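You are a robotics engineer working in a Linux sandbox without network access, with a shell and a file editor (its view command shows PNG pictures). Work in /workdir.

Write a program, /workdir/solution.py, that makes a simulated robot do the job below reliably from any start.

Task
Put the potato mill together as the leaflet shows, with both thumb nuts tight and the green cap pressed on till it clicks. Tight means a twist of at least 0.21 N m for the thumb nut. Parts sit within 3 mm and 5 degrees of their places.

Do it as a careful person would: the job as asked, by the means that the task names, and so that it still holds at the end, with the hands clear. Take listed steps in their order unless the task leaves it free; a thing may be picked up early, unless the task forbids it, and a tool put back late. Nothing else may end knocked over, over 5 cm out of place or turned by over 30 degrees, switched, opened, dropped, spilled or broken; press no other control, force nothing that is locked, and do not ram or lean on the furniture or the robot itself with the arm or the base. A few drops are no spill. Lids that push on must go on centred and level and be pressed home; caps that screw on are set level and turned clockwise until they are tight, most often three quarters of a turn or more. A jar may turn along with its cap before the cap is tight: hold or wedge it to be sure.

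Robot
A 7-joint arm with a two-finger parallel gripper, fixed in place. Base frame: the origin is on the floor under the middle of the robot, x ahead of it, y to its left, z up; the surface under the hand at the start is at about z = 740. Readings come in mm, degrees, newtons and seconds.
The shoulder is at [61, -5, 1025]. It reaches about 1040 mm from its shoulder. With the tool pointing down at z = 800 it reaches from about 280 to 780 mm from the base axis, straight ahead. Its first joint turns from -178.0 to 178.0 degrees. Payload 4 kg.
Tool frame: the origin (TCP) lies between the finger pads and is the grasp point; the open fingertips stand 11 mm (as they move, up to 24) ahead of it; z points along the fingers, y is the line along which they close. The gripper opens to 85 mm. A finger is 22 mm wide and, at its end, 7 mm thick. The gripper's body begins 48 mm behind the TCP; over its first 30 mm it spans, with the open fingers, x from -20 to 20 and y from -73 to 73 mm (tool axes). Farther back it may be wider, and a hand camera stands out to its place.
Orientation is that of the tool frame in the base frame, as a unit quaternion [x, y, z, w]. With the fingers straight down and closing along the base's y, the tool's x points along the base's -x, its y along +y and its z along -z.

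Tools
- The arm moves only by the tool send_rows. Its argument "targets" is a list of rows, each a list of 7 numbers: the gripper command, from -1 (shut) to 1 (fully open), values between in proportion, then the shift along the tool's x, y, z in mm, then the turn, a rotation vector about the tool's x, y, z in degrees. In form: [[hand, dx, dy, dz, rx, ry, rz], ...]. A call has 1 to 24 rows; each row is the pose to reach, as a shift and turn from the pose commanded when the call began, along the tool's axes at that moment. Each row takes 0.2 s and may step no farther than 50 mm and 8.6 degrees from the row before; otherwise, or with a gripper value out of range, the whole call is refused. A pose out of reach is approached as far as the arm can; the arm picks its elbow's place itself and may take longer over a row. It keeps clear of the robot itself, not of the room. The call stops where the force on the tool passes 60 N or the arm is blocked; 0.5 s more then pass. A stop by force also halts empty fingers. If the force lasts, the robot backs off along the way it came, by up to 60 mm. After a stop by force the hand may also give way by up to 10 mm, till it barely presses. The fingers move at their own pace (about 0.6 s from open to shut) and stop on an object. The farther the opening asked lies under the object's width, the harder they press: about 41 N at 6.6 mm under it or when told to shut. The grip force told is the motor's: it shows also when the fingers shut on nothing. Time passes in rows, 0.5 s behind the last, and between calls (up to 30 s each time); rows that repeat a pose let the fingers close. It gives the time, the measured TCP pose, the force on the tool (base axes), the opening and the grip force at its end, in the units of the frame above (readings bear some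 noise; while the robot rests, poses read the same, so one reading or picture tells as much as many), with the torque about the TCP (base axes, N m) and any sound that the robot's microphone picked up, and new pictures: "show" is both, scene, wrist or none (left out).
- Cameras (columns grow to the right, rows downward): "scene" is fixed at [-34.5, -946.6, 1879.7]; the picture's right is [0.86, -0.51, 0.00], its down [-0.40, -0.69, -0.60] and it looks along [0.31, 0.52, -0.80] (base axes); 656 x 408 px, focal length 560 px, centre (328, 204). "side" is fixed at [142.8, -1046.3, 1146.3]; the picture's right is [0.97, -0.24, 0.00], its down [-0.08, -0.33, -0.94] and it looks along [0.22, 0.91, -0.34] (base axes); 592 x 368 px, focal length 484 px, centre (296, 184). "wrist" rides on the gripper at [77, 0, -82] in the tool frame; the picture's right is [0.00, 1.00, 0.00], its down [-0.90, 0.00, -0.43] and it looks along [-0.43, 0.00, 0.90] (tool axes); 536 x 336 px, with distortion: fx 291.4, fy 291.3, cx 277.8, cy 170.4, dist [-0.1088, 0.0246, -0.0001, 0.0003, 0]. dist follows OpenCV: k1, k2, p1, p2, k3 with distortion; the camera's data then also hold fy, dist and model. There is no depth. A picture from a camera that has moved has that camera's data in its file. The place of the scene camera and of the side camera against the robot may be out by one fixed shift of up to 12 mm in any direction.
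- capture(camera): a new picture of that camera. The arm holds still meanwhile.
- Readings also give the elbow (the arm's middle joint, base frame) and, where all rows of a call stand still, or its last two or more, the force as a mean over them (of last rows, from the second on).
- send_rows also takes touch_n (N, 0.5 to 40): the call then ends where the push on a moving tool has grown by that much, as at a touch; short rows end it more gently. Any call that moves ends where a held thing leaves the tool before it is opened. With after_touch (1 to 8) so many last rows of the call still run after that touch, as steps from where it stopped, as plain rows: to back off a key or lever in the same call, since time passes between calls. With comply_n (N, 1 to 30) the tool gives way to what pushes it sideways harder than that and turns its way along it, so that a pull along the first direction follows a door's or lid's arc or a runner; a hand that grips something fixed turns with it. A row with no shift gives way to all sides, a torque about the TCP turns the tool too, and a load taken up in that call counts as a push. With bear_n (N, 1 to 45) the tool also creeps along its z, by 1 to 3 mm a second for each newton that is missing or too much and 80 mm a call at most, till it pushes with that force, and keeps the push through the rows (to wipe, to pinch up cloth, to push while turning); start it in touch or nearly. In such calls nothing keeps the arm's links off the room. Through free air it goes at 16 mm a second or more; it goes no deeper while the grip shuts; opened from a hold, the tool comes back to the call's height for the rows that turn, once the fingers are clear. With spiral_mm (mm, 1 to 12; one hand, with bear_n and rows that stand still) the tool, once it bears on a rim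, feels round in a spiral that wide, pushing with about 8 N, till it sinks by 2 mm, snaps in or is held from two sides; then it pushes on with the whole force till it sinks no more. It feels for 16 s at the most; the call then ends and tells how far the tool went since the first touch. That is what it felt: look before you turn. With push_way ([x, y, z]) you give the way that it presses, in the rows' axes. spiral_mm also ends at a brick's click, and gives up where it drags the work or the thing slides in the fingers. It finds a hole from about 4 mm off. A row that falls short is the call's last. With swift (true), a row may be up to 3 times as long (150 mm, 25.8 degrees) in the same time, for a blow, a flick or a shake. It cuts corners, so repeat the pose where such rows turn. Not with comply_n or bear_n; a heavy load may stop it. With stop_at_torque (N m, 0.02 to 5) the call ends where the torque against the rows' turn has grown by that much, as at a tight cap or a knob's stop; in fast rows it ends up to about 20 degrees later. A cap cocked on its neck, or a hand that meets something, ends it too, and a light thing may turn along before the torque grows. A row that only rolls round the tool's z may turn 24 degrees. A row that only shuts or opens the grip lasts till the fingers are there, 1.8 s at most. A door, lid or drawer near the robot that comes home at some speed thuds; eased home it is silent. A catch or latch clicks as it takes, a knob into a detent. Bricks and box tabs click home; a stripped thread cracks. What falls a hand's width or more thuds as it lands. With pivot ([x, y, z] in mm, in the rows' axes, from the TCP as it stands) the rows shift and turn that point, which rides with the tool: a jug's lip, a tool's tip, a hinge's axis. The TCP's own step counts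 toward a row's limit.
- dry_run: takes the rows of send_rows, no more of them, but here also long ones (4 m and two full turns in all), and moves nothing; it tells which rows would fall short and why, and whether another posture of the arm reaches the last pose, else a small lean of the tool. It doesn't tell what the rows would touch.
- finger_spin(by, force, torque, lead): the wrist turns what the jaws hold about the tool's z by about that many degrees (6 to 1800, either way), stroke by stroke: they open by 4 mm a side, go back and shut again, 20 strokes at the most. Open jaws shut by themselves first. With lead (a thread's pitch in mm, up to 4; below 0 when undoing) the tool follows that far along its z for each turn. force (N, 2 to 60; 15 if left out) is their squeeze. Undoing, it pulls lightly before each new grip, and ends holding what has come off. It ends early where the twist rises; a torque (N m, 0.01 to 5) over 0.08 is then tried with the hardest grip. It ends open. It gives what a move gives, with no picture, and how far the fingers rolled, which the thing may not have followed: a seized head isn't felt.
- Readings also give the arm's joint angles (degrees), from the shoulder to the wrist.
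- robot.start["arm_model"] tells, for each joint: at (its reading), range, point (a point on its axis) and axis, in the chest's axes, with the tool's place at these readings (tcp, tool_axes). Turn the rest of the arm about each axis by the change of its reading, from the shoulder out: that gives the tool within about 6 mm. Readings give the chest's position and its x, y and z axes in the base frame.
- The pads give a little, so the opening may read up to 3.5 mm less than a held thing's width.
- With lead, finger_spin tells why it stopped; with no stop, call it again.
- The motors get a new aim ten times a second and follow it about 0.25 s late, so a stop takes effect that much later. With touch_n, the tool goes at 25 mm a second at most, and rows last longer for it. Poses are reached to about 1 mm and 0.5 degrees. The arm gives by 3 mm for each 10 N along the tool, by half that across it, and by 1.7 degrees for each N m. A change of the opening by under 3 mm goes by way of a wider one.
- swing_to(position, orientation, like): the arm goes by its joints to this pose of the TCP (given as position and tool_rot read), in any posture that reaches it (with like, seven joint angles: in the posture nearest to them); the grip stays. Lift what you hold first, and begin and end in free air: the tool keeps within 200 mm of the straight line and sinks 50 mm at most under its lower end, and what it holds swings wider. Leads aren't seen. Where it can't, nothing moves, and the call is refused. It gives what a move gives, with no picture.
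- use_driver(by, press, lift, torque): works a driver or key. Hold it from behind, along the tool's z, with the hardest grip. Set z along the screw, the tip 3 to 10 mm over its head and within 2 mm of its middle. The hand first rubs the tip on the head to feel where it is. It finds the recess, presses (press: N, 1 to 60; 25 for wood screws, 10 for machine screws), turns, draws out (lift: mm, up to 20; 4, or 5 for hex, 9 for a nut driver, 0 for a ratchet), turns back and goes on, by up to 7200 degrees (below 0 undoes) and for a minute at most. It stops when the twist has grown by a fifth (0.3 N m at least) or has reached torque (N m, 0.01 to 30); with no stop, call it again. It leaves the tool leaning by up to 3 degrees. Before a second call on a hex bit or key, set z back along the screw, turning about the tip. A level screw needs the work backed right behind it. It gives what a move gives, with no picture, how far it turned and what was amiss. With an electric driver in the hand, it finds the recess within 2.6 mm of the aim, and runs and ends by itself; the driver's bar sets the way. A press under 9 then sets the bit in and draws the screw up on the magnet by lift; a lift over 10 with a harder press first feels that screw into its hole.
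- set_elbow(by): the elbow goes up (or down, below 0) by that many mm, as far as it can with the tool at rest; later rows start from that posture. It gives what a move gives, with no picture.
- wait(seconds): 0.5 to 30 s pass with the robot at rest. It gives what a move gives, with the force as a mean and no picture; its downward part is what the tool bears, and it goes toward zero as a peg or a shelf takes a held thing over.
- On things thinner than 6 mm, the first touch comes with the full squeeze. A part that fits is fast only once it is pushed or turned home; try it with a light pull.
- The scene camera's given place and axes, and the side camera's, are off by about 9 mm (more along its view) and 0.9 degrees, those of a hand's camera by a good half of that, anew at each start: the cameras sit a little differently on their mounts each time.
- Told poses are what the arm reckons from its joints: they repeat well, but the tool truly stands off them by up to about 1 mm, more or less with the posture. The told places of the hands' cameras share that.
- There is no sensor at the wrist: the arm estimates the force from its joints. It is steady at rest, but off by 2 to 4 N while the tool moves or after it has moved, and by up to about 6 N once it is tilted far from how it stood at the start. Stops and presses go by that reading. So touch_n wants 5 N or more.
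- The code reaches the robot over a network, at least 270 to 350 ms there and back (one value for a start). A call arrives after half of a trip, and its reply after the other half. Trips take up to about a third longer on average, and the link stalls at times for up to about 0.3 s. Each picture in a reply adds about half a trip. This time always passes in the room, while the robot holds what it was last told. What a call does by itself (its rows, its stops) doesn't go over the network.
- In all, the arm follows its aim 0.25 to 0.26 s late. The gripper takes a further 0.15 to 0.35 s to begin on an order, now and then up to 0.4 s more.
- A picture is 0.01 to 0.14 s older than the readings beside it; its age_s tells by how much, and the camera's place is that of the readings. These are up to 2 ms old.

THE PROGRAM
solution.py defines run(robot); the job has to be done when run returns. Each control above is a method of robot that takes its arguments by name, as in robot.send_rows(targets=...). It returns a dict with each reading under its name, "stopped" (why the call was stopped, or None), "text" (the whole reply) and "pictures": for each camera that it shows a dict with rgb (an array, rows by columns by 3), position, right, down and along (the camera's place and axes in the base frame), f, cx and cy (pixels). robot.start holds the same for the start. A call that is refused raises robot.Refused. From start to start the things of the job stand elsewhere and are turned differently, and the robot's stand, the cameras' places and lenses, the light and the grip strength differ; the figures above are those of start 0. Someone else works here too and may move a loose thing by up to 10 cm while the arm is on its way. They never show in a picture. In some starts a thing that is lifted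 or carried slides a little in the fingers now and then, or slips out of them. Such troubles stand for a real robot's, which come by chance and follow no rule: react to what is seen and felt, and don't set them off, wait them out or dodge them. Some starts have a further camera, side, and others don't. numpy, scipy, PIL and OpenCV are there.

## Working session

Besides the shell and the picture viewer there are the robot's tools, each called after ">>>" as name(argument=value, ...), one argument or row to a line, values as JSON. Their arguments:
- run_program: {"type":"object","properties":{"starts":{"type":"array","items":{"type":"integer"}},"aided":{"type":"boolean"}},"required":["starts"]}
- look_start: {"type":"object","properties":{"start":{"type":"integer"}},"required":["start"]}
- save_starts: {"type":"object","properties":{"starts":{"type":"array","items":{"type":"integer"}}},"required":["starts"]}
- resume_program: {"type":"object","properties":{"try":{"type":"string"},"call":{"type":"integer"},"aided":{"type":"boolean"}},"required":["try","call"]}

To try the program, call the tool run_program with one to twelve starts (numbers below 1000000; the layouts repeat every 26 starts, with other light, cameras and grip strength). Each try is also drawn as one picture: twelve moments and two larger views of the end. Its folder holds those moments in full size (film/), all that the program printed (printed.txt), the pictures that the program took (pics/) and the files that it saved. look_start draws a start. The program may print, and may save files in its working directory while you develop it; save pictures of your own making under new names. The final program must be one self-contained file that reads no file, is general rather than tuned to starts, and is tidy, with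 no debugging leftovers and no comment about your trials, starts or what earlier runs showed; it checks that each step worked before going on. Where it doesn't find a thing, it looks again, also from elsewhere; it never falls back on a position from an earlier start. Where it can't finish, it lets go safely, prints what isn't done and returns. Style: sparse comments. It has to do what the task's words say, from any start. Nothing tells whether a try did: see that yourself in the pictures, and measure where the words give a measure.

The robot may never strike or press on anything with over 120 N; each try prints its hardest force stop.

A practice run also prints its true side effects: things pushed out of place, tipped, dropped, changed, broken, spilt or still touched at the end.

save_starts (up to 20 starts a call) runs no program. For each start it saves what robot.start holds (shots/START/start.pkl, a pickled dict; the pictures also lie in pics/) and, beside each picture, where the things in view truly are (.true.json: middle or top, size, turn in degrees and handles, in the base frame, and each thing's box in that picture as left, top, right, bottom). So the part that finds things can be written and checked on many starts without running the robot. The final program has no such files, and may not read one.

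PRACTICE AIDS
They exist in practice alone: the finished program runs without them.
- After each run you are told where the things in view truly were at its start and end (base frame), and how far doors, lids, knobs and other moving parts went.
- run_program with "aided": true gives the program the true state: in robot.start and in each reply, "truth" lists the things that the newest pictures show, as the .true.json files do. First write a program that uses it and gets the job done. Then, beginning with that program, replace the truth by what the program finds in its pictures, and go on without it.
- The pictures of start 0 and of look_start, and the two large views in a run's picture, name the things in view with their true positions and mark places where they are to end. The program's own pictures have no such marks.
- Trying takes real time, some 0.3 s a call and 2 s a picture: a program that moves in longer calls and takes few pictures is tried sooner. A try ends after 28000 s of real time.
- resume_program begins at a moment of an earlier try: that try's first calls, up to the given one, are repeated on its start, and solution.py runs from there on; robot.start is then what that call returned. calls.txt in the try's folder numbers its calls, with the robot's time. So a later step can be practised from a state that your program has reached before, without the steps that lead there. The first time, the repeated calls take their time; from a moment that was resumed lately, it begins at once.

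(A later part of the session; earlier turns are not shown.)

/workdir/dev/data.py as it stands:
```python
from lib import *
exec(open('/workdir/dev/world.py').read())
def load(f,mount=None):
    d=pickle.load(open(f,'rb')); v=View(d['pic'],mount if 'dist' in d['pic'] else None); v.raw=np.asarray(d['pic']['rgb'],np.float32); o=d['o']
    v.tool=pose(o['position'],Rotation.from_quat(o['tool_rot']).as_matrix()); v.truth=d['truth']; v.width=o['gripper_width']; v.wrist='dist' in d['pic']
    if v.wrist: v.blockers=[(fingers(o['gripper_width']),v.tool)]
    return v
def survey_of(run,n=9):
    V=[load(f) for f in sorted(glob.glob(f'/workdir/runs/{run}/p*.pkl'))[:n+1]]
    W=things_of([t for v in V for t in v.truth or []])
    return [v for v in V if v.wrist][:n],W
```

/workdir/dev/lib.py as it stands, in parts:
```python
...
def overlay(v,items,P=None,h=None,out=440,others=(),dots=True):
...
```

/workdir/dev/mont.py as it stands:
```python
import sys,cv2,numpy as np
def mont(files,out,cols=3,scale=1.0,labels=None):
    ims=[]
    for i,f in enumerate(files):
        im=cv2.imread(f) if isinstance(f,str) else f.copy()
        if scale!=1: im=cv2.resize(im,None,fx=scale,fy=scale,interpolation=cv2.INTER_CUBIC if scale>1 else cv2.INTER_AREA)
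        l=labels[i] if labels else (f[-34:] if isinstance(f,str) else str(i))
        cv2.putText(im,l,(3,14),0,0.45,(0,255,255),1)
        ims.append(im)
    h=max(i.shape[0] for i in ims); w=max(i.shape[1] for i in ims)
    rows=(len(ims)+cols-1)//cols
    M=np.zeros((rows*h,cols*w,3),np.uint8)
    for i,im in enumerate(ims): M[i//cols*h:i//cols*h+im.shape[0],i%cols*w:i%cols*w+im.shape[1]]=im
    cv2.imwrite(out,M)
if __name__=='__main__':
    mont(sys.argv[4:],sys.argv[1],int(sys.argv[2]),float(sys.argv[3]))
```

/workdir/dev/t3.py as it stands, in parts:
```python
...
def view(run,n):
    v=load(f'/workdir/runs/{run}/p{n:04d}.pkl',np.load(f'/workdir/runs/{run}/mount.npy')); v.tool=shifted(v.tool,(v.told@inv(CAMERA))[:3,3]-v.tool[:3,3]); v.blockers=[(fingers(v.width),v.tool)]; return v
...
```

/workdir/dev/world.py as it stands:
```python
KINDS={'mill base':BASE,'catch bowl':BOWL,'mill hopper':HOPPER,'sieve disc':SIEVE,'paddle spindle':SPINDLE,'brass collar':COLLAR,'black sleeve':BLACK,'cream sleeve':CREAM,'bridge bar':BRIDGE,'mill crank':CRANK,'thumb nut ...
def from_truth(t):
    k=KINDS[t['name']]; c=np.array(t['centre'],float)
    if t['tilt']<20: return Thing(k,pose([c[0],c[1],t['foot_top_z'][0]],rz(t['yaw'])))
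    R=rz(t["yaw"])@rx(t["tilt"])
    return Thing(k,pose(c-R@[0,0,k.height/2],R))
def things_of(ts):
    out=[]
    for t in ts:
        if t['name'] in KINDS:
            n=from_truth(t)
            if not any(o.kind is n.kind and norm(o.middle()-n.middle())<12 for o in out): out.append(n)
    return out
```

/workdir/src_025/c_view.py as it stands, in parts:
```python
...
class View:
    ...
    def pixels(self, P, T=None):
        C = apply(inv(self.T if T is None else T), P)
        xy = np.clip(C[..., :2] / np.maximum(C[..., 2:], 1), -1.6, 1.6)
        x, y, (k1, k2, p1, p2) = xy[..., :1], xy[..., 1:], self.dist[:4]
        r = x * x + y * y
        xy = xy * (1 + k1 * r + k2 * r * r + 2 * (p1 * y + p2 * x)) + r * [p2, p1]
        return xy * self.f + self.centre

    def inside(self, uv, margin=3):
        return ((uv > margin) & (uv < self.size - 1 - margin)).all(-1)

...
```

>>> run_program(
  starts=[47,48,49,50,51,30,38,10,4,7,8,15],
  aided=true,
)

```text
start 47: the program ran to its end; ended at 933 s after 394 calls; force stops 0; side effects: none; picture: runs/025_start47/film.png
truly, at the start (base frame, mm): mill base middle [-13.0, 529.0, 821.0], turned 4.0 degrees; catch bowl middle [-173.0, 347.0, 766.0], turned -13.0 degrees; mill hopper middle [-294.0, 554.0, 766.0], turned -98.0 degrees; sieve disc middle [255.0, 362.0, 749.0], turned -6.0 degrees; paddle spindle middle [380.0, 685.0, 788.0], turned -63.0 degrees; brass collar middle [153.0, 614.0, 752.0], turned -135.0 degrees; black sleeve middle [311.0, 491.0, 780.0], turned -149.0 degrees; cream sleeve middle [269.0, 443.0, 766.0], turned 145.0 degrees; black sleeve middle [293.0, 245.0, 770.0], turned 180.0 degrees; cream sleeve middle [465.0, 511.0, 766.0], turned -142.0 degrees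; bridge bar middle [53.0, 360.0, 746.0], turned 3.0 degrees; mill crank middle [371.0, 356.0, 765.0], turned -67.0 degrees; thumb nut middle [306.0, 656.0, 747.0], turned -163.0 degrees; thumb nut middle [205.0, 272.0, 747.0], turned -91.0 degrees; end cap middle [55.0, 415.0, 749.0], turned 152.0 degrees; leaflet middle [45.0, 759.0, 873.0], turned 0.0 degrees
truly, at the end (base frame, mm): mill base middle [-13.0, 528.0, 821.0], turned 4.0 degrees; catch bowl middle [-13.0, 529.0, 784.0], turned 36.0 degrees; mill hopper middle [-14.0, 529.0, 844.0], turned -176.0 degrees; sieve disc middle [-13.0, 528.0, 831.0], turned 28.0 degrees; paddle spindle middle [-12.0, 528.0, 872.0], turned 4.0 degrees; brass collar middle [-12.0, 528.0, 865.0], turned -41.0 degrees; black sleeve middle [81.0, 535.0, 788.0], turned -96.0 degrees; cream sleeve middle [80.0, 535.0, 852.0], turned 104.0 degrees; black sleeve middle [-107.0, 522.0, 788.0], turned -101.0 degrees; cream sleeve middle [-106.0, 522.0, 852.0], turned -79.0 degrees; bridge bar middle [-12.0, 528.0, 884.0], turned -176.0 degrees; mill crank middle [-10.0, 528.0, 919.0], turned 4.0 degrees; thumb nut middle [-107.0, 522.0, 897.0], turned -6.0 degrees; thumb nut middle [81.0, 535.0, 897.0], turned -144.0 degrees; end cap middle [-11.0, 528.0, 918.0], turned -99.0 degrees; leaflet middle [45.0, 759.0, 873.0], turned 0.0 degrees
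done

start 48: the program ran to its end; ended at 1239 s after 510 calls; force stops 0; side effects: none; picture: runs/025_start48/film.png
truly, at the start (base frame, mm): mill base middle [120.0, 490.0, 821.0], turned -91.0 degrees; catch bowl middle [-36.0, 422.0, 766.0], turned 80.0 degrees; mill hopper middle [-154.0, 646.0, 766.0], turned -14.0 degrees; sieve disc middle [529.0, 332.0, 749.0], turned -3.0 degrees; paddle spindle middle [315.0, 315.0, 788.0], turned 100.0 degrees; brass collar middle [504.0, 419.0, 752.0], turned -124.0 degrees; black sleeve middle [269.0, 385.0, 770.0], turned 178.0 degrees; cream sleeve middle [357.0, 395.0, 766.0], turned -2.0 degrees; black sleeve middle [454.0, 352.0, 770.0], turned 171.0 degrees; cream sleeve middle [405.0, 270.0, 766.0], turned 2.0 degrees; bridge bar middle [160.0, 330.0, 746.0], turned -1.0 degrees; mill crank middle [571.0, 645.0, 765.0], turned -154.0 degrees; thumb nut middle [205.0, 271.0, 747.0], turned -47.0 degrees; thumb nut middle [627.0, 557.0, 747.0], turned 129.0 degrees; end cap middle [266.0, 432.0, 749.0], turned -157.0 degrees
truly, at the end (base frame, mm): mill base middle [120.0, 490.0, 821.0], turned -91.0 degrees; catch bowl middle [120.0, 490.0, 784.0], turned 34.0 degrees; mill hopper middle [120.0, 490.0, 844.0], turned 89.0 degrees; sieve disc middle [119.0, 490.0, 831.0], turned 71.0 degrees; paddle spindle middle [119.0, 490.0, 872.0], turned 85.0 degrees; brass collar middle [119.0, 490.0, 865.0], turned -109.0 degrees; black sleeve middle [119.0, 396.0, 788.0], turned -160.0 degrees; cream sleeve middle [121.0, 583.0, 852.0], turned 8.0 degrees; black sleeve middle [121.0, 584.0, 788.0], turned -157.0 degrees; cream sleeve middle [119.0, 396.0, 852.0], turned -13.0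 degrees; bridge bar middle [120.0, 490.0, 884.0], turned 89.0 degrees; mill crank middle [119.0, 489.0, 919.0], turned -95.0 degrees; thumb nut middle [121.0, 584.0, 897.0], turned -69.0 degrees; thumb nut middle [119.0, 396.0, 897.0], turned 165.0 degrees; end cap middle [119.0, 490.0, 919.0], turned -83.0 degrees; leaflet middle [224.0, 760.0, 873.0], turned 2.0 degrees
done

start 49: the program ran to its end; ended at 571 s after 249 calls; force stops 0; side effects: none; picture: runs/025_start49/film.png
truly, at the start (base frame, mm): mill base middle [51.0, 500.0, 821.0], turned -11.0 degrees; catch bowl middle [-250.0, 382.0, 766.0], turned -133.0 degrees; mill hopper middle [-214.0, 654.0, 766.0], turned -83.0 degrees; sieve disc middle [191.0, 277.0, 749.0], turned 131.0 degrees; paddle spindle middle [396.0, 733.0, 788.0], turned -57.0 degrees; brass collar middle [392.0, 272.0, 752.0], turned -113.0 degrees; black sleeve middle [253.0, 421.0, 770.0], turned -31.0 degrees; cream sleeve middle [412.0, 637.0, 766.0], turned 110.0 degrees; black sleeve middle [369.0, 660.0, 770.0], turned -110.0 degrees; cream sleeve middle [372.0, 620.0, 749.0], turned 174.0 degrees; bridge bar middle [-30.0, 294.0, 746.0], turned 166.0 degrees; mill crank middle [348.0, 424.0, 765.0], turned 5.0 degrees; thumb nut middle [322.0, 360.0, 747.0], turned -12.0 degrees; thumb nut middle [485.0, 448.0, 747.0], turned 11.0 degrees; end cap middle [51.0, 619.0, 749.0], turned 64.0 degrees
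truly, at the end (base frame, mm): mill base middle [51.0, 500.0, 821.0], turned -11.0 degrees; catch bowl middle [51.0, 502.0, 784.0], turned -100.0 degrees; mill hopper middle [50.0, 499.0, 844.0], turned -11.0 degrees; sieve disc middle [50.0, 499.0, 831.0], turned 147.0 degrees; paddle spindle middle [50.0, 499.0, 873.0], turned -11.0 degrees; brass collar middle [392.0, 272.0, 752.0], turned -113.0 degrees; black sleeve middle [-42.0, 517.0, 788.0], turned 17.0 degrees; cream sleeve middle [-42.0, 518.0, 852.0], turned -171.0 degrees; black sleeve middle [143.0, 482.0, 788.0], turned -133.0 degrees; cream sleeve middle [372.0, 620.0, 749.0], turned 174.0 degrees; bridge bar middle [-30.0, 294.0, 746.0], turned 166.0 degrees; mill crank middle [348.0, 424.0, 765.0], turned 5.0 degrees; thumb nut middle [322.0, 360.0, 747.0], turned -12.0 degrees; thumb nut middle [485.0, 448.0, 747.0], turned 11.0 degrees; end cap middle [-190.0, 501.0, 749.0], turned 155.0 degrees; leaflet middle [95.0, 759.0, 873.0], turned 0.0 degrees
failed it was not found

start 50: the program ran to its end; ended at 1129 s after 499 calls; force stops 0; side effects: none; picture: runs/025_start50/film.png
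truly, at the start (base frame, mm): mill base middle [109.0, 506.0, 821.0], turned -60.0 degrees; catch bowl middle [-141.0, 295.0, 766.0], turned 97.0 degrees; mill hopper middle [-226.0, 465.0, 766.0], turned 2.0 degrees; sieve disc middle [297.0, 335.0, 749.0], turned 3.0 degrees; paddle spindle middle [376.0, 616.0, 788.0], turned 173.0 degrees; brass collar middle [392.0, 368.0, 752.0], turned 77.0 degrees; black sleeve middle [435.0, 255.0, 770.0], turned 127.0 degrees; cream sleeve middle [196.0, 291.0, 766.0], turned -29.0 degrees; black sleeve middle [509.0, 283.0, 770.0], turned -66.0 degrees; cream sleeve middle [500.0, 446.0, 766.0], turned 147.0 degrees; bridge bar middle [51.0, 304.0, 746.0], turned -4.0 degrees; mill crank middle [381.0, 424.0, 765.0], turned -8.0 degrees; thumb nut middle [428.0, 314.0, 747.0], turned -180.0 degrees; thumb nut middle [525.0, 371.0, 747.0], turned -172.0 degrees; end cap middle [-141.0, 585.0, 749.0], turned 162.0 degrees; parts stand middle [365.0, 527.0, 756.0], turned 0.0 degrees
truly, at the end (base frame, mm): mill base middle [109.0, 506.0, 821.0], turned -60.0 degrees; catch bowl middle [110.0, 506.0, 784.0], turned 81.0 degrees; mill hopper middle [108.0, 506.0, 844.0], turned -60.0 degrees; sieve disc middle [109.0, 506.0, 831.0], turned 47.0 degrees; paddle spindle middle [109.0, 507.0, 872.0], turned 120.0 degrees; brass collar middle [108.0, 507.0, 865.0], turned 91.0 degrees; black sleeve middle [62.0, 586.0, 788.0], turned -164.0 degrees; cream sleeve middle [156.0, 424.0, 852.0], turned 28.0 degrees; black sleeve middle [157.0, 424.0, 788.0], turned -72.0 degrees; cream sleeve middle [61.0, 587.0, 852.0], turned 176.0 degrees; bridge bar middle [109.0, 506.0, 884.0], turned 120.0 degrees; mill crank middle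 [108.0, 508.0, 919.0], turned 121.0 degrees; thumb nut middle [62.0, 587.0, 897.0], turned -148.0 degrees; thumb nut middle [157.0, 424.0, 897.0], turned -170.0 degrees; end cap middle [109.0, 507.0, 918.0], turned 162.0 degrees; leaflet middle [74.0, 762.0, 873.0], turned 1.0 degrees
brass collar: it slipped out of the fingers
bridge: the grip missed it
cap: it did not click
done

start 51: the program ran to its end; ended at 997 s after 439 calls; force stops 0; side effects: none; picture: runs/025_start51/film.png
truly, at the start (base frame, mm): mill base middle [142.0, 507.0, 821.0], turned 9.0 degrees; catch bowl middle [-166.0, 355.0, 766.0], turned -100.0 degrees; mill hopper middle [-155.0, 540.0, 766.0], turned 10.0 degrees; sieve disc middle [327.0, 316.0, 749.0], turned -24.0 degrees; paddle spindle middle [486.0, 690.0, 788.0], turned 32.0 degrees; brass collar middle [215.0, 308.0, 752.0], turned -17.0 degrees; black sleeve middle [551.0, 383.0, 770.0], turned 50.0 degrees; cream sleeve middle [194.0, 635.0, 766.0], turned 87.0 degrees; black sleeve middle [402.0, 651.0, 770.0], turned -38.0 degrees; cream sleeve middle [240.0, 382.0, 766.0], turned 8.0 degrees; bridge bar middle [60.0, 338.0, 746.0], turned 4.0 degrees; mill crank middle [493.0, 272.0, 765.0], turned 173.0 degrees; thumb nut middle [483.0, 382.0, 747.0], turned -49.0 degrees; thumb nut middle [360.0, 428.0, 747.0], turned -10.0 degrees; end cap middle [16.0, 284.0, 749.0], turned 161.0 degrees; leaflet middle [145.0, 759.0, 873.0], turned 0.0 degrees
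truly, at the end (base frame, mm): mill base middle [142.0, 507.0, 821.0], turned 9.0 degrees; catch bowl middle [142.0, 506.0, 784.0], turned 165.0 degrees; mill hopper middle [141.0, 507.0, 844.0], turned 9.0 degrees; sieve disc middle [143.0, 507.0, 831.0], turned 32.0 degrees; paddle spindle middle [141.0, 507.0, 872.0], turned 10.0 degrees; brass collar middle [142.0, 507.0, 865.0], turned 38.0 degrees; black sleeve middle [235.0, 521.0, 788.0], turned 25.0 degrees; cream sleeve middle [48.0, 492.0, 852.0], turned 82.0 degrees; black sleeve middle [49.0, 493.0, 788.0], turned -2.0 degrees; cream sleeve middle [235.0, 522.0, 852.0], turned -43.0 degrees; bridge bar middle [141.0, 507.0, 884.0], turned -171.0 degrees; mill crank middle [138.0, 507.0, 919.0], turned -170.0 degrees; thumb nut middle [234.0, 522.0, 897.0], turned -100.0 degrees; thumb nut middle [49.0, 492.0, 897.0], turned -107.0 degrees; end cap middle [139.0, 507.0, 919.0], turned 124.0 degrees; leaflet middle [145.0, 759.0, 873.0], turned 0.0 degrees
cap: the grip missed it
done

start 30: the program ran to its end; ended at 956 s after 422 calls; force stops 0; side effects: none; picture: runs/025_start30/film.png
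truly, at the start (base frame, mm): mill base middle [416.0, 333.0, 821.0], turned -39.0 degrees; catch bowl middle [103.0, 405.0, 766.0], turned -58.0 degrees; mill hopper middle [188.0, 597.0, 766.0], turned 137.0 degrees; sieve disc middle [395.0, 115.0, 749.0], turned 143.0 degrees; paddle spindle middle [294.0, 226.0, 799.0], turned -139.0 degrees; brass collar middle [507.0, 117.0, 752.0], turned 128.0 degrees; black sleeve middle [250.0, 336.0, 770.0], turned -63.0 degrees; cream sleeve middle [522.0, 407.0, 766.0], turned 20.0 degrees; black sleeve middle [777.0, 272.0, 770.0], turned -147.0 degrees; cream sleeve middle [612.0, -12.0, 766.0], turned -132.0 degrees; bridge bar middle [262.0, 256.0, 746.0], turned -45.0 degrees; mill crank middle [821.0, 176.0, 765.0], turned -126.0 degrees; thumb nut middle [503.0, -39.0, 747.0], turned -53.0 degrees; thumb nut middle [609.0, 63.0, 747.0], turned -124.0 degrees; end cap middle [360.0, 533.0, 749.0], turned 63.0 degrees; parts stand middle [631.0, 186.0, 756.0], turned -45.0 degrees
truly, at the end (base frame, mm): mill base middle [415.0, 333.0, 821.0], turned -38.0 degrees; catch bowl middle [416.0, 333.0, 784.0], turned -170.0 degrees; mill hopper middle [415.0, 333.0, 844.0], turned 142.0 degrees; sieve disc middle [415.0, 332.0, 831.0], turned 176.0 degrees; paddle spindle middle [415.0, 332.0, 872.0], turned 142.0 degrees; brass collar middle [415.0, 332.0, 865.0], turned 178.0 degrees; black sleeve middle [341.0, 391.0, 788.0], turned -59.0 degrees; cream sleeve middle [488.0, 274.0, 852.0], turned -2.0 degrees; black sleeve middle [489.0, 274.0, 788.0], turned -94.0 degrees; cream sleeve middle [342.0, 390.0, 852.0], turned -78.0 degrees; bridge bar middle [415.0, 333.0, 884.0], turned 142.0 degrees; mill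 crank middle [821.0, 176.0, 765.0], turned -126.0 degrees; thumb nut middle [606.0, -74.0, 747.0], turned -176.0 degrees; thumb nut middle [342.0, 391.0, 897.0], turned -54.0 degrees; parts stand middle [631.0, 186.0, 756.0], turned -45.0 degrees; leaflet middle [598.0, 532.0, 873.0], turned -42.0 degrees
sieve disc: it slipped out of the fingers
thumb nut: it slipped out of the fingers
  return _methods._mean(a, axis=axis, dtype=dtype,
  ret = ret.dtype.type(ret / rcount)
failed it was not found

start 38: the program ran to its end; ended at 942 s after 403 calls; force stops 0; side effects: none; picture: runs/025_start38/film.png
truly, at the start (base frame, mm): mill base middle [518.0, -142.0, 821.0], turned -3.0 degrees; catch bowl middle [331.0, 207.0, 766.0], turned 174.0 degrees; mill hopper middle [548.0, 267.0, 766.0], turned 16.0 degrees; sieve disc middle [363.0, -296.0, 749.0], turned 177.0 degrees; paddle spindle middle [580.0, -274.0, 798.0], turned 163.0 degrees; brass collar middle [457.0, -499.0, 752.0], turned 103.0 degrees; black sleeve middle [346.0, -103.0, 770.0], turned 121.0 degrees; cream sleeve middle [363.0, -214.0, 766.0], turned -168.0 degrees; black sleeve middle [391.0, -443.0, 770.0], turned -60.0 degrees; cream sleeve middle [419.0, -376.0, 766.0], turned -171.0 degrees; bridge bar middle [288.0, -51.0, 746.0], turned -91.0 degrees; mill crank middle [690.0, -449.0, 765.0], turned 168.0 degrees; thumb nut middle [242.0, -317.0, 747.0], turned 140.0 degrees; thumb nut middle [315.0, -425.0, 747.0], turned -27.0 degrees; end cap middle [342.0, -168.0, 749.0], turned -136.0 degrees; leaflet middle [759.0, -95.0, 873.0], turned -90.0 degrees
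truly, at the end (base frame, mm): mill base middle [518.0, -142.0, 821.0], turned -3.0 degrees; catch bowl middle [519.0, -144.0, 784.0], turned 110.0 degrees; mill hopper middle [518.0, -142.0, 844.0], turned -3.0 degrees; sieve disc middle [518.0, -142.0, 831.0], turned -155.0 degrees; paddle spindle middle [517.0, -142.0, 872.0], turned 176.0 degrees; brass collar middle [517.0, -141.0, 865.0], turned 56.0 degrees; black sleeve middle [612.0, -148.0, 788.0], turned 91.0 degrees; cream sleeve middle [612.0, -147.0, 852.0], turned -113.0 degrees; black sleeve middle [424.0, -137.0, 788.0], turned -18.0 degrees; cream sleeve middle [425.0, -136.0, 852.0], turned -144.0 degrees; bridge bar middle [518.0, -142.0, 884.0], turned -3.0 degrees; mill crank middle [515.0, -142.0, 919.0], turned 177.0 degrees; thumb nut middle [424.0, -137.0, 897.0], turned 129.0 degrees; thumb nut middle [612.0, -147.0, 897.0], turned -85.0 degrees; end cap middle [516.0, -142.0, 918.0], turned -33.0 degrees; leaflet middle [759.0, -95.0, 873.0], turned -90.0 degrees
done

start 10: the program ran to its end; ended at 1584 s after 623 calls; force stops 0; side effects: none; picture: runs/025_start10/film.png
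truly, at the start (base frame, mm): mill base middle [191.0, 483.0, 821.0], turned 14.0 degrees; catch bowl middle [-108.0, 314.0, 766.0], turned 118.0 degrees; mill hopper middle [-147.0, 645.0, 766.0], turned -94.0 degrees; sieve disc middle [393.0, 303.0, 749.0], turned -13.0 degrees; paddle spindle middle [319.0, 423.0, 749.0], turned -71.0 degrees; brass collar middle [622.0, 470.0, 752.0], turned -131.0 degrees; black sleeve middle [325.0, 596.0, 749.0], turned 92.0 degrees; cream sleeve middle [434.0, 466.0, 776.0], turned 178.0 degrees; black sleeve middle [264.0, 276.0, 770.0], turned 121.0 degrees; cream sleeve middle [542.0, 471.0, 776.0], turned 170.0 degrees; bridge bar middle [136.0, 336.0, 746.0], turned -178.0 degrees; mill crank middle [507.0, 417.0, 765.0], turned 5.0 degrees; thumb nut middle [507.0, 281.0, 747.0], turned 155.0 degrees; thumb nut middle [533.0, 344.0, 747.0], turned -111.0 degrees; end cap middle [-161.0, 484.0, 749.0], turned -73.0 degrees; leaflet middle [183.0, 729.0, 873.0], turned 2.0 degrees
truly, at the end (base frame, mm): mill base middle [191.0, 483.0, 821.0], turned 14.0 degrees; catch bowl middle [192.0, 482.0, 784.0], turned 11.0 degrees; mill hopper middle [190.0, 483.0, 844.0], turned -166.0 degrees; sieve disc middle [191.0, 484.0, 831.0], turned 46.0 degrees; paddle spindle middle [191.0, 484.0, 872.0], turned -166.0 degrees; brass collar middle [191.0, 483.0, 865.0], turned -102.0 degrees; black sleeve middle [99.0, 461.0, 788.0], turned 97.0 degrees; cream sleeve middle [99.0, 461.0, 852.0], turned 116.0 degrees; black sleeve middle [282.0, 505.0, 788.0], turned 139.0 degrees; cream sleeve middle [282.0, 506.0, 852.0], turned 125.0 degrees; bridge bar middle [191.0, 483.0, 884.0], turned -166.0 degrees; mill crank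 middle [192.0, 484.0, 919.0], turned 14.0 degrees; thumb nut middle [99.0, 460.0, 897.0], turned 47.0 degrees; thumb nut middle [282.0, 505.0, 897.0], turned -156.0 degrees; end cap middle [191.0, 484.0, 918.0], turned 1.0 degrees; leaflet middle [183.0, 729.0, 873.0], turned 2.0 degrees
cap: it did not click
done

start 4: the program ran to its end; ended at 1378 s after 600 calls; force stops 0; side effects: none; picture: runs/025_start4/film.png
truly, at the start (base frame, mm): mill base middle [416.0, 333.0, 821.0], turned -39.0 degrees; catch bowl middle [103.0, 405.0, 766.0], turned -58.0 degrees; mill hopper middle [188.0, 597.0, 766.0], turned 137.0 degrees; sieve disc middle [395.0, 115.0, 749.0], turned 143.0 degrees; paddle spindle middle [294.0, 226.0, 799.0], turned -139.0 degrees; brass collar middle [507.0, 117.0, 752.0], turned 128.0 degrees; black sleeve middle [250.0, 336.0, 770.0], turned -63.0 degrees; cream sleeve middle [522.0, 407.0, 766.0], turned 20.0 degrees; black sleeve middle [777.0, 272.0, 770.0], turned -147.0 degrees; cream sleeve middle [612.0, -12.0, 766.0], turned -132.0 degrees; bridge bar middle [262.0, 256.0, 746.0], turned -45.0 degrees; mill crank middle [821.0, 176.0, 765.0], turned -126.0 degrees; thumb nut middle [503.0, -39.0, 747.0], turned -53.0 degrees; thumb nut middle [609.0, 63.0, 747.0], turned -124.0 degrees; end cap middle [360.0, 533.0, 749.0], turned 63.0 degrees; parts stand middle [631.0, 186.0, 756.0], turned -45.0 degrees
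truly, at the end (base frame, mm): mill base middle [416.0, 333.0, 821.0], turned -39.0 degrees; catch bowl middle [417.0, 333.0, 784.0], turned -174.0 degrees; mill hopper middle [416.0, 333.0, 844.0], turned 141.0 degrees; sieve disc middle [416.0, 333.0, 831.0], turned 179.0 degrees; paddle spindle middle [416.0, 333.0, 873.0], turned 142.0 degrees; brass collar middle [416.0, 333.0, 865.0], turned 177.0 degrees; black sleeve middle [342.0, 392.0, 788.0], turned -58.0 degrees; cream sleeve middle [343.0, 391.0, 852.0], turned 160.0 degrees; black sleeve middle [489.0, 275.0, 788.0], turned -82.0 degrees; cream sleeve middle [489.0, 275.0, 852.0], turned -61.0 degrees; bridge bar middle [416.0, 333.0, 884.0], turned 141.0 degrees; mill crank middle [821.0, 176.0, 765.0], turned -126.0 degrees; thumb nut middle [343.0, 391.0, 897.0], turned -134.0 degrees; thumb nut middle [183.0, 475.0, 747.0], turned 20.0 degrees; end cap middle [360.0, 533.0, 749.0], turned 63.0 degrees
hopper: it is not where it was
cream sleeve: it slipped out of the fingers
cream sleeve: it slipped out of the fingers
thumb nut: it slipped out of the fingers
thumb nut: it slipped out of the fingers
thumb nut: it slipped out of the fingers
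thumb nut: it does not show in its place
thumb nut: it slipped out of the fingers
thumb nut: it slipped out of the fingers
thumb nut: the grip missed it
thumb nut: it slipped out of the fingers
failed no grip was found for it

start 7: the program ran to its end; ended at 541 s after 236 calls; force stops 0; side effects: none; picture: runs/025_start7/film.png
truly, at the start (base frame, mm): mill base middle [551.0, 347.0, 821.0], turned -45.0 degrees; catch bowl middle [272.0, 451.0, 766.0], turned -165.0 degrees; mill hopper middle [374.0, 606.0, 766.0], turned -53.0 degrees; sieve disc middle [569.0, 111.0, 749.0], turned -154.0 degrees; paddle spindle middle [731.0, 343.0, 788.0], turned -22.0 degrees; brass collar middle [725.0, -79.0, 752.0], turned 134.0 degrees; black sleeve middle [689.0, 131.0, 780.0], turned 52.0 degrees; cream sleeve middle [630.0, 23.0, 766.0], turned 57.0 degrees; black sleeve middle [800.0, 233.0, 770.0], turned -8.0 degrees; cream sleeve middle [665.0, -6.0, 766.0], turned 119.0 degrees; bridge bar middle [441.0, 250.0, 746.0], turned 143.0 degrees; mill crank middle [781.0, 2.0, 765.0], turned -142.0 degrees; thumb nut middle [919.0, 124.0, 747.0], turned 113.0 degrees; thumb nut middle [666.0, 67.0, 747.0], turned 139.0 degrees; end cap middle [361.0, 236.0, 749.0], turned -163.0 degrees
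truly, at the end (base frame, mm): mill base middle [551.0, 347.0, 821.0], turned -45.0 degrees; catch bowl middle [551.0, 345.0, 784.0], turned 89.0 degrees; mill hopper middle [551.0, 347.0, 844.0], turned -45.0 degrees; sieve disc middle [551.0, 346.0, 831.0], turned -113.0 degrees; paddle spindle middle [551.0, 346.0, 873.0], turned -44.0 degrees; brass collar middle [652.0, 264.0, 751.0], turned -49.0 degrees; black sleeve middle [485.0, 413.0, 788.0], turned 74.0 degrees; cream sleeve middle [618.0, 281.0, 852.0], turned 28.0 degrees; black sleeve middle [618.0, 281.0, 788.0], turned 22.0 degrees; cream sleeve middle [485.0, 413.0, 852.0], turned 104.0 degrees; bridge bar middle [441.0, 250.0, 746.0], turned 143.0 degrees; mill crank middle [781.0, 2.0, 765.0], turned -142.0 degrees; thumb nut middle [919.0, 124.0, 747.0], turned 113.0 degrees; thumb nut middle [666.0, 67.0, 747.0], turned 139.0 degrees; end cap middle [361.0, 236.0, 749.0], turned -163.0 degrees; parts stand middle [735.0, 151.0, 756.0], turned -44.0 degrees
brass collar: it slipped out of the fingers
failed no grip was found for it

start 8: the program ran to its end; ended at 1316 s after 637 calls; force stops 0; side effects: none; picture: runs/025_start8/film.png
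truly, at the start (base frame, mm): mill base middle [180.0, 544.0, 821.0], turned 1.0 degrees; catch bowl middle [-171.0, 373.0, 766.0], turned 58.0 degrees; mill hopper middle [-161.0, 624.0, 766.0], turned -125.0 degrees; sieve disc middle [395.0, 380.0, 749.0], turned 0.0 degrees; paddle spindle middle [272.0, 420.0, 788.0], turned 163.0 degrees; brass collar middle [291.0, 661.0, 752.0], turned 61.0 degrees; black sleeve middle [516.0, 712.0, 770.0], turned 27.0 degrees; cream sleeve middle [365.0, 531.0, 776.0], turned -7.0 degrees; black sleeve middle [430.0, 575.0, 780.0], turned 98.0 degrees; cream sleeve middle [471.0, 360.0, 766.0], turned -96.0 degrees; bridge bar middle [150.0, 374.0, 746.0], turned 13.0 degrees; mill crank middle [413.0, 463.0, 765.0], turned -3.0 degrees; thumb nut middle [609.0, 434.0, 747.0], turned 79.0 degrees; thumb nut middle [520.0, 357.0, 747.0], turned -51.0 degrees; end cap middle [3.0, 395.0, 749.0], turned -104.0 degrees
truly, at the end (base frame, mm): mill base middle [180.0, 544.0, 821.0], turned 1.0 degrees; catch bowl middle [181.0, 543.0, 784.0], turned -47.0 degrees; mill hopper middle [180.0, 545.0, 844.0], turned -179.0 degrees; sieve disc middle [203.0, 360.0, 749.0], turned -15.0 degrees; paddle spindle middle [263.0, 362.0, 753.0], turned 165.0 degrees; brass collar middle [291.0, 661.0, 752.0], turned 61.0 degrees; black sleeve middle [86.0, 543.0, 788.0], turned 130.0 degrees; cream sleeve middle [365.0, 531.0, 776.0], turned -7.0 degrees; black sleeve middle [274.0, 546.0, 788.0], turned 101.0 degrees; cream sleeve middle [471.0, 360.0, 766.0], turned -96.0 degrees; bridge bar middle [150.0, 374.0, 746.0], turned 13.0 degrees; mill crank middle [413.0, 463.0, 765.0], turned -3.0 degrees; thumb nut middle [609.0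, 434.0, 747.0], turned 79.0 degrees; thumb nut middle [520.0, 357.0, 747.0], turned -51.0 degrees; end cap middle [3.0, 395.0, 749.0], turned -104.0 degrees
sieve disc: it slipped out of the fingers
sieve disc: the grip missed it
sieve disc: the grip missed it
sieve disc: the grip missed it
sieve disc: the grip missed it
sieve disc: the grip missed it
sieve disc: the grip missed it
sieve disc: the grip missed it
sieve disc: the grip missed it
sieve disc: the grip missed it
sieve disc: the grip missed it
sieve disc: the grip missed it
failed it would not go into its place

start 15: the program ran to its end; ended at 810 s after 383 calls; force stops 0; side effects: pm bowl was dropped, not set down; pm hopper was dropped, not set down; pm rotor was dropped, not set down; picture: runs/025_start15/film.png
truly, at the start (base frame, mm): mill base middle [189.0, 545.0, 821.0], turned 90.0 degrees; catch bowl middle [-103.0, 348.0, 766.0], turned -17.0 degrees; mill hopper middle [-139.0, 572.0, 766.0], turned 67.0 degrees; sieve disc middle [395.0, 380.0, 749.0], turned 0.0 degrees; paddle spindle middle [507.0, 741.0, 788.0], turned 70.0 degrees; brass collar middle [309.0, 658.0, 752.0], turned -47.0 degrees; black sleeve middle [30.0, 669.0, 770.0], turned 99.0 degrees; cream sleeve middle [320.0, 487.0, 766.0], turned -92.0 degrees; black sleeve middle [498.0, 457.0, 770.0], turned -50.0 degrees; cream sleeve middle [377.0, 461.0, 766.0], turned -65.0 degrees; bridge bar middle [159.0, 355.0, 746.0], turned 13.0 degrees; mill crank middle [554.0, 434.0, 765.0], turned -89.0 degrees; thumb nut middle [445.0, 464.0, 747.0], turned -12.0 degrees; thumb nut middle [366.0, 291.0, 747.0], turned -121.0 degrees; end cap middle [33.0, 523.0, 749.0], turned -104.0 degrees
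truly, at the end (base frame, mm): mill base middle [189.0, 545.0, 821.0], turned 90.0 degrees; catch bowl middle [188.0, 544.0, 784.0], turned -79.0 degrees; mill hopper middle [189.0, 545.0, 844.0], turned 90.0 degrees; sieve disc middle [190.0, 545.0, 831.0], turned 15.0 degrees; paddle spindle middle [236.0, 716.0, 778.0], turned -8.0 degrees; brass collar middle [190.0, 544.0, 853.0], turned 102.0 degrees; black sleeve middle [189.0, 451.0, 788.0], turned 47.0 degrees; cream sleeve middle [188.0, 450.0, 852.0], turned -35.0 degrees; black sleeve middle [189.0, 639.0, 788.0], turned -26.0 degrees; cream sleeve middle [189.0, 639.0, 852.0], turned -49.0 degrees; bridge bar middle [159.0, 355.0, 746.0], turned 13.0 degrees; mill crank middle [554.0, 434.0, 765.0], turned -89.0 degrees; thumb nut middle [445.0, 464.0, 747.0], turned -12.0 degrees; thumb nut middle [366.0, 291.0, 747.0], turned -121.0 degrees; end cap middle [-4.0, 536.0, 749.0], turned -108.0 degrees; parts stand middle [465.0, 577.0, 756.0], turned 0.0 degrees
bowl: it slipped out of the fingers
hopper: it slipped out of the fingers
spindle: it slipped out of the fingers
brass collar: it does not show in its place
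failed it was not found
```

```bash
cd /workdir; grep -v '^  #' runs/025_start49/log.txt | cut -c1-210 | awk 'NR<=24 || /=====/{p=0} {print}' | (head -24; echo ...; tail -22); echo; echo ---- 30; grep -v '^  #' runs/025_start30/log.txt | cut -c1-210 | tail -32
```

```text
found leaflet [73.51, 0.73] TRUE-est [-0.1, -1.1, 0.5] c [95, 759, 873] yaw 0.0/-0 tilt 0/0.0
found parts stand [105.8, 0.93] TRUE-est [0.2, 0.8, 0.0] c [351, 530, 756] yaw 1.0/1 tilt 0/0.0
found bridge [86.4, 0.85] TRUE-est [0.3, 0.9, 0.0] c [-30, 294, 746] yaw 166.0/166 tilt 0/0.0
found sieve disc [58.05, 0.88] TRUE-est [-0.3, 0.9, -0.5] c [191, 277, 749] yaw 131.0/0 tilt 0/0.0
found hopper [107.89, 0.81] TRUE-est [-0.7, 1.1, 0.0] c [-214, 654, 766] yaw -83.0/97 tilt 0/0.0
found bowl [60.29, 0.85] TRUE-est [0.3, 1.7, 0.0] c [-250, 382, 766] yaw -133.0/0 tilt 0/0.0
found cap [19.15, 0.87] TRUE-est [0.4, 1.0, 0.0] c [51, 619, 749] yaw 64.0/0 tilt 0/0.0
found brass collar [26.72, 0.94] TRUE-est [-0.3, 0.9, 0.0] c [392, 272, 752] yaw -113.0/0 tilt 0/0.0
found thumb nut [20.17, 0.89] TRUE-est [0.2, 0.5, -0.5] c [322, 360, 747] yaw -12.0/0 tilt 0/0.0
found thumb nut [20.0, 0.91] TRUE-est [0.7, 0.7, -0.5] c [485, 448, 747] yaw 11.0/0 tilt 0/0.0
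found cream sleeve [27.58, 0.9] TRUE-est [0.9, 0.7, 0.0] c [412, 637, 766] yaw 110.0/0 tilt 0/0.0
found black sleeve [36.61, 0.96] TRUE-est [0.2, 1.2, 0.0] c [253, 421, 770] yaw -31.0/0 tilt 0/0.0
found black sleeve [33.38, 0.95] TRUE-est [0.4, 0.6, 0.0] c [369, 660, 770] yaw -110.0/0 tilt 0/0.0
found crank [63.57, 0.87] TRUE-est [0.3, 0.3, 0.0] c [348, 424, 765] yaw 5.0/5 tilt 0/0.0
found spindle [58.38, 0.84] TRUE-est [0.4, 1.5, 0.5] c [396, 733, 788] yaw -57.0/123 tilt 0/0.0
mount [1.38, -0.09, -2.14] [-0.25, 0.03, -0.49] ['cream sleeve']
clearing cap 1.7 [-190.45, 500.12, 740.0]
pick cap lean 12.0 cost 1.7 support 0.65 moved 0.57 TRUE-est [0.3, 0.5, 0.0] c [51, 619, 749] yaw 64.0/-90 tilt 0/0.0
width 19.6 20
in hand 0.69 0.69 shift [-0.06, 0.19, -0.13] turn [0.05, -0.06, 0.01] TRUE-est [0.8, 1.7, -0.1] c [-189, 503, 784] yaw 154.0/-0 tilt 1/0.1
===== black sleeve 49 156
plan [('black sleeve', 0, 6)] 48
pick black sleeve lean 0.0 cost 5.81 support 0.89 moved 0.85 TRUE-est [-0.6, 0.9, 0.0] c [253, 421, 770] yaw -31.0/-120 tilt 0/0.0
width 20.0 20
...
8

---- 30
down left 0.92 rise 12.0 [0.12, 0.58] [-0.5, 1.9, -3.0]
placed 0.85 [-0.38, 0.11, 0.0] TRUE-est [-1.3, 0.3, 1.3] c [342, 391, 905] yaw -27.0/-54 tilt 0/0.1
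stroke 0.0 12 [54.04, 30.5, 0.0, 90.54, 0.08, 59.01, 91.31] [54.04, 30.5, 0.0, 90.54, 0.08, 59.01, -84.69]
wrench 0.48 stopped in row 5: the torque g -0.05 38.6
wrench 0.48 stopped in row 6: the torque g -0.16 38.8
wrench 0.48 stopped in row 6: the torque g -0.23 38.8
placed 0.85 [-1.15, 0.11, 0.0] TRUE-est [-0.5, 0.6, 0.0] c [342, 391, 897] yaw -54.0/141 tilt 0/0.1
===== thumb nut 319 712
plan [('thumb nut', 0, 4)] 0
pick thumb nut lean 0.0 cost 3.6 support 0.85 moved 0.84 TRUE-est [-1.6, 0.5, -0.5] c [503, -39, 747] yaw -53.0/-120 tilt 0/0.0
width 29.7 29
TROUBLE it slipped out of the fingers
base now [0.0, 0.0, 0.0] TRUE-est [-2.2, 1.4, 0.4] c [415, 333, 821] yaw -38.0/141 tilt 0/0.1
found thumb nut [14.5, 0.86] TRUE-est [1.5, -2.1, -0.5] c [606, -74, 747] yaw -176.0/0 tilt 180/0.0
base now [0.0, 0.0, 0.0] TRUE-est [-2.2, 1.4, 0.4] c [415, 333, 821] yaw -38.0/141 tilt 0/0.1
base now [-1.52, 0.38, 0.0] TRUE-est [-0.6, 1.1, 0.4] c [415, 333, 821] yaw -38.0/142 tilt 0/0.1
found cap [16.55, 0.88] TRUE-est [-0.3, 0.6, 0.0] c [360, 533, 749] yaw 63.0/0 tilt 0/0.0
found thumb nut [12.48, 0.87] TRUE-est [1.7, -2.3, -0.5] c [606, -74, 747] yaw -176.0/0 tilt 180/0.0
base now [0.0, 0.0, 0.0] TRUE-est [-0.6, 1.1, 0.4] c [415, 333, 821] yaw -38.0/142 tilt 0/0.1
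found cap [20.38, 0.86] TRUE-est [-0.6, 0.5, 0.0] c [360, 533, 749] yaw 63.0/0 tilt 0/0.0
base now [0.0, 0.0, 0.0] TRUE-est [-0.6, 1.1, 0.4] c [415, 333, 821] yaw -38.0/142 tilt 0/0.1
base now [0.13, 0.21, 0.0] TRUE-est [-0.8, 0.9, 0.4] c [415, 333, 821] yaw -38.0/142 tilt 0/0.1
found thumb nut [22.58, 0.89] TRUE-est [1.9, -2.0, -0.5] c [606, -74, 747] yaw -176.0/0 tilt 180/0.0
base now [0.0, 0.0, 0.0] TRUE-est [-0.8, 0.9, 0.4] c [415, 333, 821] yaw -38.0/142 tilt 0/0.1
base now [-0.21, -0.25, 0.0] TRUE-est [-0.6, 1.1, 0.4] c [415, 333, 821] yaw -38.0/142 tilt 0/0.1
found thumb nut [12.42, 0.88] TRUE-est [2.0, -2.0, -0.5] c [606, -74, 747] yaw -176.0/0 tilt 180/0.0
base now [0.0, 0.0, 0.0] TRUE-est [-0.6, 1.1, 0.4] c [415, 333, 821] yaw -38.0/142 tilt 0/0.1
base now [-0.21, 0.09, 0.0] TRUE-est [-0.3, 1.0, 0.4] c [415, 333, 821] yaw -38.0/142 tilt 0/0.1
found thumb nut [23.25, 0.9] TRUE-est [1.9, -2.0, -0.5] c [606, -74, 747] yaw -176.0/0 tilt 180/0.0
base now [0.0, 0.0, 0.0] TRUE-est [-0.3, 1.0, 0.4] c [415, 333, 821] yaw -38.0/142 tilt 0/0.1
FAILED it was not found 421 954
real 1501.54 cpu 96.18 sim 955.6
```

```bash
cd /workdir; cat dev/t3.py dev/t6.py dev/lib.py dev/sub.py | head -90
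```

```text
from data import *
def view(run,n):
    v=load(f'/workdir/runs/{run}/p{n:04d}.pkl',np.load(f'/workdir/runs/{run}/mount.npy')); v.tool=shifted(v.tool,(v.told@inv(CAMERA))[:3,3]-v.tool[:3,3]); v.blockers=[(fingers(v.width),v.tool)]; return v
if __name__=='__main__':
  ims=[]
  for n in (170,173):
    v=view('013_start2',n); tr=[t for t in v.truth if 'spindle' in t['name']][0]; print(tr, v.tool.round(2))
    y=v.tool[:3,1]; c=np.array(tr['centre'])-[2,-1.3,0]
    for a in (0,7,-7):
        R=turn(a*y)@rz(tr['yaw']); T=pose(c-R@[0,0,47.5],R)
        T2=fit(SPINDLE.shape,T,[v],[2,2,2,1,1,1],(3,2,1.2)); print(a,share(v.support(SPINDLE.shape,T2)),angle(T2[:3,2],Z),(T2-T)[:3,3].round(1))
        ims.append(overlay(v,[(SPINDLE.shape,T2)],c,70,400))
  cv2.imwrite('/tmp/a.png',np.vstack([np.hstack(ims[:3]),np.hstack(ims[3:])]))
from t3 import *
import time,re
def state(run,n):
    f=[f for f in sorted(glob.glob(f'/workdir/runs/{run}/state*.pkl')) if int(f[-8:-4])<=n][-1]; s=pickle.load(open(f,'rb')); K={k.name:k for k in KINDS.values()}; out=[]
    for nm,T,pl in s['things']: out.append(Thing(K[nm],T)); out[-1].placed=pl
    return out
def case(run,n,kind,k=3):
    N=[int(f[-8:-4]) for f in sorted(glob.glob(f'/workdir/runs/{run}/p*.pkl')) if int(f[-8:-4])>=n][:k]; V=[view(run,i) for i in N]
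    tr=[t for v in V for t in v.truth if KINDS.get(t['name']) is kind]; things=[t for t in state(run,n) if t.kind is not kind]
    return V,tr,things
def err(t,tr):
    m=apply(t.T,t.kind.height/2*Z) if t.kind is not CRANK else t.middle(); c=min(tr,key=lambda c:norm(c['centre']-m)); return (c['centre']-m).round(0).tolist(),c['tilt'],round(angle(t.T[:3,2],Z))
CASES=[('013_start15',82,BOWL),('013_start8',128,SIEVE),('013_start8',128,SPINDLE),('013_start8',195,SIEVE),('013_start8',195,SPINDLE),('013_start7',325,NUT),('013_start4',400,SPINDLE)]
if __name__=='__main__':
  for run,n,kind in CASES:
    V,tr,things=case(run,n,kind)
    if not tr: print(run,'unseen'); continue
    S=Search(V,np.array(tr[0]['centre'])+[20,20,0],260); t0=time.time(); S.find([kind],list(things),7); t1=time.time()
    print(run,n,kind.name,tr[0]['centre'],round(t1-t0,1))
    for e,s,t in sorted(S.found,key=lambda f:-f[0])[:5]:
        t0=time.time(); a=S.askew(t,things); print('  ',round(e,1),round(s,2),err(t,tr),'->',round(a[0],1),round(a[1],2),err(a[2],tr),round(time.time()-t0,1))
import glob,pickle,sys,json
sys.path.insert(0,'/workdir/dev')
from mont import mont
SRC=''.join(open(f).read() for f in sorted(glob.glob('/workdir/src/*.py')))
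exec(compile(SRC,'src','exec'))
def overlay(v,items,P=None,h=None,out=440,others=(),dots=True):
    rgb=getattr(v,'raw',v.rgb)
    if P is None: s=out/v.size[0]; M=np.array([[s,0,.5*s-.5],[0,s,.5*s-.5]]); sz=(out,int(v.size[1]*s))
    else:
        u=v.pixels(np.array(P,float)); s=out/(2*h); M=np.array([[s,0,out/2-u[0]*s],[0,s,out/2-u[1]*s]]); sz=(out,out)
    g=200/np.percentile(rgb,90)
    im=cv2.warpAffine(np.clip(rgb[:,:,::-1]*g,0,255).astype(np.uint8),M,sz,flags=cv2.INTER_CUBIC)
    for sh,T in items:
        Q,n=v.outline(sh,T,others)
        for q in v.pixels(apply(T,Q))@M[:,:2].T+M[:,2]:
            cv2.circle(im,(int(q[0]*8),int(q[1]*8)),6,(0,255,0),-1,cv2.LINE_AA,3)
    return im
def log(*a): pass
def error(*a): return ''
def extra(*a): pass
def sub(p,*pairs):
    s=open(p).read()
    for a,b in pairs:
        assert s.count(a)==1,(p,s.count(a),a)
        s=s.replace(a,b)
    open(p,'w').write(s)
def swap(p,start,end,new):
    s=open(p).read(); a=s.index(start); b=s.index(end,a) if end else len(s); open(p,'w').write(s[:a]+new+s[b:])
```

```bash
cd /workdir; grep -v '^  #' runs/025_start49/log.txt | cut -c1-180 | tail -22; grep capture runs/025_start49/log.txt | awk '{print $1}' | tr '\n' ' '; echo; grep capture runs/025_start30/log.txt | awk '{print $1}' | tail -70 | tr '\n' ' '; cat dev/data.py dev/mont.py
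```

```text
width 12.1 12
in hand 0.72 0.72 shift [-0.33, 0.39, -0.32] turn [-0.41, 0.22, -0.02] TRUE-est [-0.6, 1.7, 1.5] c [50, 500, 942] yaw -11.0/169 tilt 0/0.4
mate [62, 56] [-0.53, 0.17, 0.0] [0.0, 0.0, 0.0] TRUE-est [0.1, 0.4, -0.3] c [50, 499, 831] yaw 147.0/-101 tilt 0/0.1
in hand 0.8 0.8 shift [0.06, -0.1, -0.11] turn [0.04, -0.04, 0.16] TRUE-est [-1.2, 0.8, 0.7] c [49, 500, 902] yaw -11.0/169 tilt 1/0.4
mate [117, 104] [-0.07, 0.13, 0.0] [0.0, 0.0, 0.0] TRUE-est [0.1, 0.3, -0.3] c [50, 499, 831] yaw 147.0/-101 tilt 0/0.1
down left -0.44 rise 16.0 [0.04, -0.26] [1.1, 0.5, 0.1]
placed 0.82 [0.0, -0.15, 0.0] TRUE-est [0.1, 0.5, 0.7] c [50, 499, 873] yaw -11.0/169 tilt 0/0.1
===== cream sleeve 184 415
plan [('cream sleeve', 12, 4)] 0
pick cream sleeve lean 12.0 cost 4.46 support 0.83 moved 0.83 TRUE-est [0.1, 0.3, 0.0] c [412, 637, 766] yaw 110.0/-105 tilt 0/0.0
width 19.6 20
in hand 0.87 0.87 shift [0.04, 0.31, -0.17] turn [-0.28, 0.01, -0.06] TRUE-est [0.5, 1.4, 0.4] c [-21, 508, 950] yaw -171.0/-26 tilt 0/0.3
mate [139, 131] [-0.25, -0.24, -0.26] [0.0, -0.06, 0.03] TRUE-est [0.2, 1.5, 0.4] c [51, 500, 821] yaw -11.0/169 tilt 0/0.1
in hand 0.91 0.91 shift [0.14, -0.13, -0.02] turn [0.07, 0.05, 0.01] TRUE-est [0.1, 1.5, 0.1] c [-41, 518, 940] yaw -171.0/-26 tilt 0/0.4
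mate [221, 214] [0.24, 0.02, 0.0] [0.04, -0.03, 0.02] TRUE-est [-0.0, 1.5, 0.4] c [51, 500, 821] yaw -11.0/169 tilt 0/0.1
down left 0.65 rise 76.0 [-0.15, 0.1] [0.1, -1.4, 1.5]
placed 0.82 [-0.68, 0.29, 0.0] TRUE-est [0.1, 1.5, 0.5] c [-42, 518, 852] yaw -171.0/-26 tilt 0/0.1
===== cream sleeve 205 456
base now [-0.1, 0.13, 0.0] TRUE-est [0.1, 1.4, 0.4] c [51, 500, 821] yaw -11.0/169 tilt 0/0.1
base now [-0.15, -0.25, 0.0] TRUE-est [0.2, 1.6, 0.4] c [51, 500, 821] yaw -11.0/169 tilt 0/0.1
FAILED it was not found 248 562
real 1015.07 cpu 108.62 sim 570.8
#4 #6 #8 #10 #12 #14 #16 #18 #20 #22 #24 #26 #28 #30 #32 #36 #44 #54 #62 #64 #72 #77 #84 #86 #94 #99 #107 #110 #116 #121 #129 #131 #139 #144 #151 #154 #160 #165 #173 #176 #184 #188 #195 #197 #205 #209 #211 #213 #215 #217 #219 #221 #223 #226 #228 #230 #232 #238 #240 #242 #244 #246 #248 
#144 #147 #153 #158 #166 #169 #177 #182 #190 #192 #200 #205 #212 #214 #222 #227 #234 #236 #244 #249 #257 #259 #267 #271 #279 #281 #287 #319 #323 #331 #335 #337 #339 #341 #343 #345 #347 #349 #352 #354 #356 #358 #362 #364 #366 #368 #370 #372 #374 #376 #378 #380 #384 #386 #388 #390 #392 #394 #396 #398 #402 #404 #406 #408 #410 #412 #414 #416 #418 #420 from lib import *
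exec(open('/workdir/dev/world.py').read())
def load(f,mount=None):
    d=pickle.load(open(f,'rb')); v=View(d['pic'],mount if 'dist' in d['pic'] else None); v.raw=np.asarray(d['pic']['rgb'],np.float32); o=d['o']
    v.tool=pose(o['position'],Rotation.from_quat(o['tool_rot']).as_matrix()); v.truth=d['truth']; v.width=o['gripper_width']; v.wrist='dist' in d['pic']
    if v.wrist: v.blockers=[(fingers(o['gripper_width']),v.tool)]
    return v
def survey_of(run,n=9):
    V=[load(f) for f in sorted(glob.glob(f'/workdir/runs/{run}/p*.pkl'))[:n+1]]
    W=things_of([t for v in V for t in v.truth or []])
    return [v for v in V if v.wrist][:n],W
import sys,cv2,numpy as np
def mont(files,out,cols=3,scale=1.0,labels=None):
    ims=[]
    for i,f in enumerate(files):
        im=cv2.imread(f) if isinstance(f,str) else f.copy()
        if scale!=1: im=cv2.resize(im,None,fx=scale,fy=scale,interpolation=cv2.INTER_CUBIC if scale>1 else cv2.INTER_AREA)
        l=labels[i] if labels else (f[-34:] if isinstance(f,str) else str(i))
        cv2.putText(im,l,(3,14),0,0.45,(0,255,255),1)
        ims.append(im)
    h=max(i.shape[0] for i in ims); w=max(i.shape[1] for i in ims)
    rows=(len(ims)+cols-1)//cols
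    M=np.zeros((rows*h,cols*w,3),np.uint8)
    for i,im in enumerate(ims): M[i//cols*h:i//cols*h+im.shape[0],i%cols*w:i%cols*w+im.shape[1]]=im
    cv2.imwrite(out,M)
if __name__=='__main__':
    mont(sys.argv[4:],sys.argv[1],int(sys.argv[2]),float(sys.argv[3]))
```

```bash
cd /workdir; export OMP_NUM_THREADS=1 OPENBLAS_NUM_THREADS=1; cat > dev/t16.py <<'E'
from t6 import *
def around(run,ns,P,out='/tmp/a.png',h=60,size=260,cols=6,items=()):
    ims=[];lab=[]
    for n in ns:
        try: v=view(run,n)
        except Exception: continue
        if v.inside(v.pixels(np.array(P,float))): ims.append(overlay(v,items,P,h,size)); lab.append(str(n))
    mont(ims,out,cols,1,lab)
if __name__=='__main__':
    around('025_start49',list(range(4,33))+list(range(209,249)),[372,620,749],cols=7,size=220)
E
python dev/t16.py
```

```text
(no output)
```

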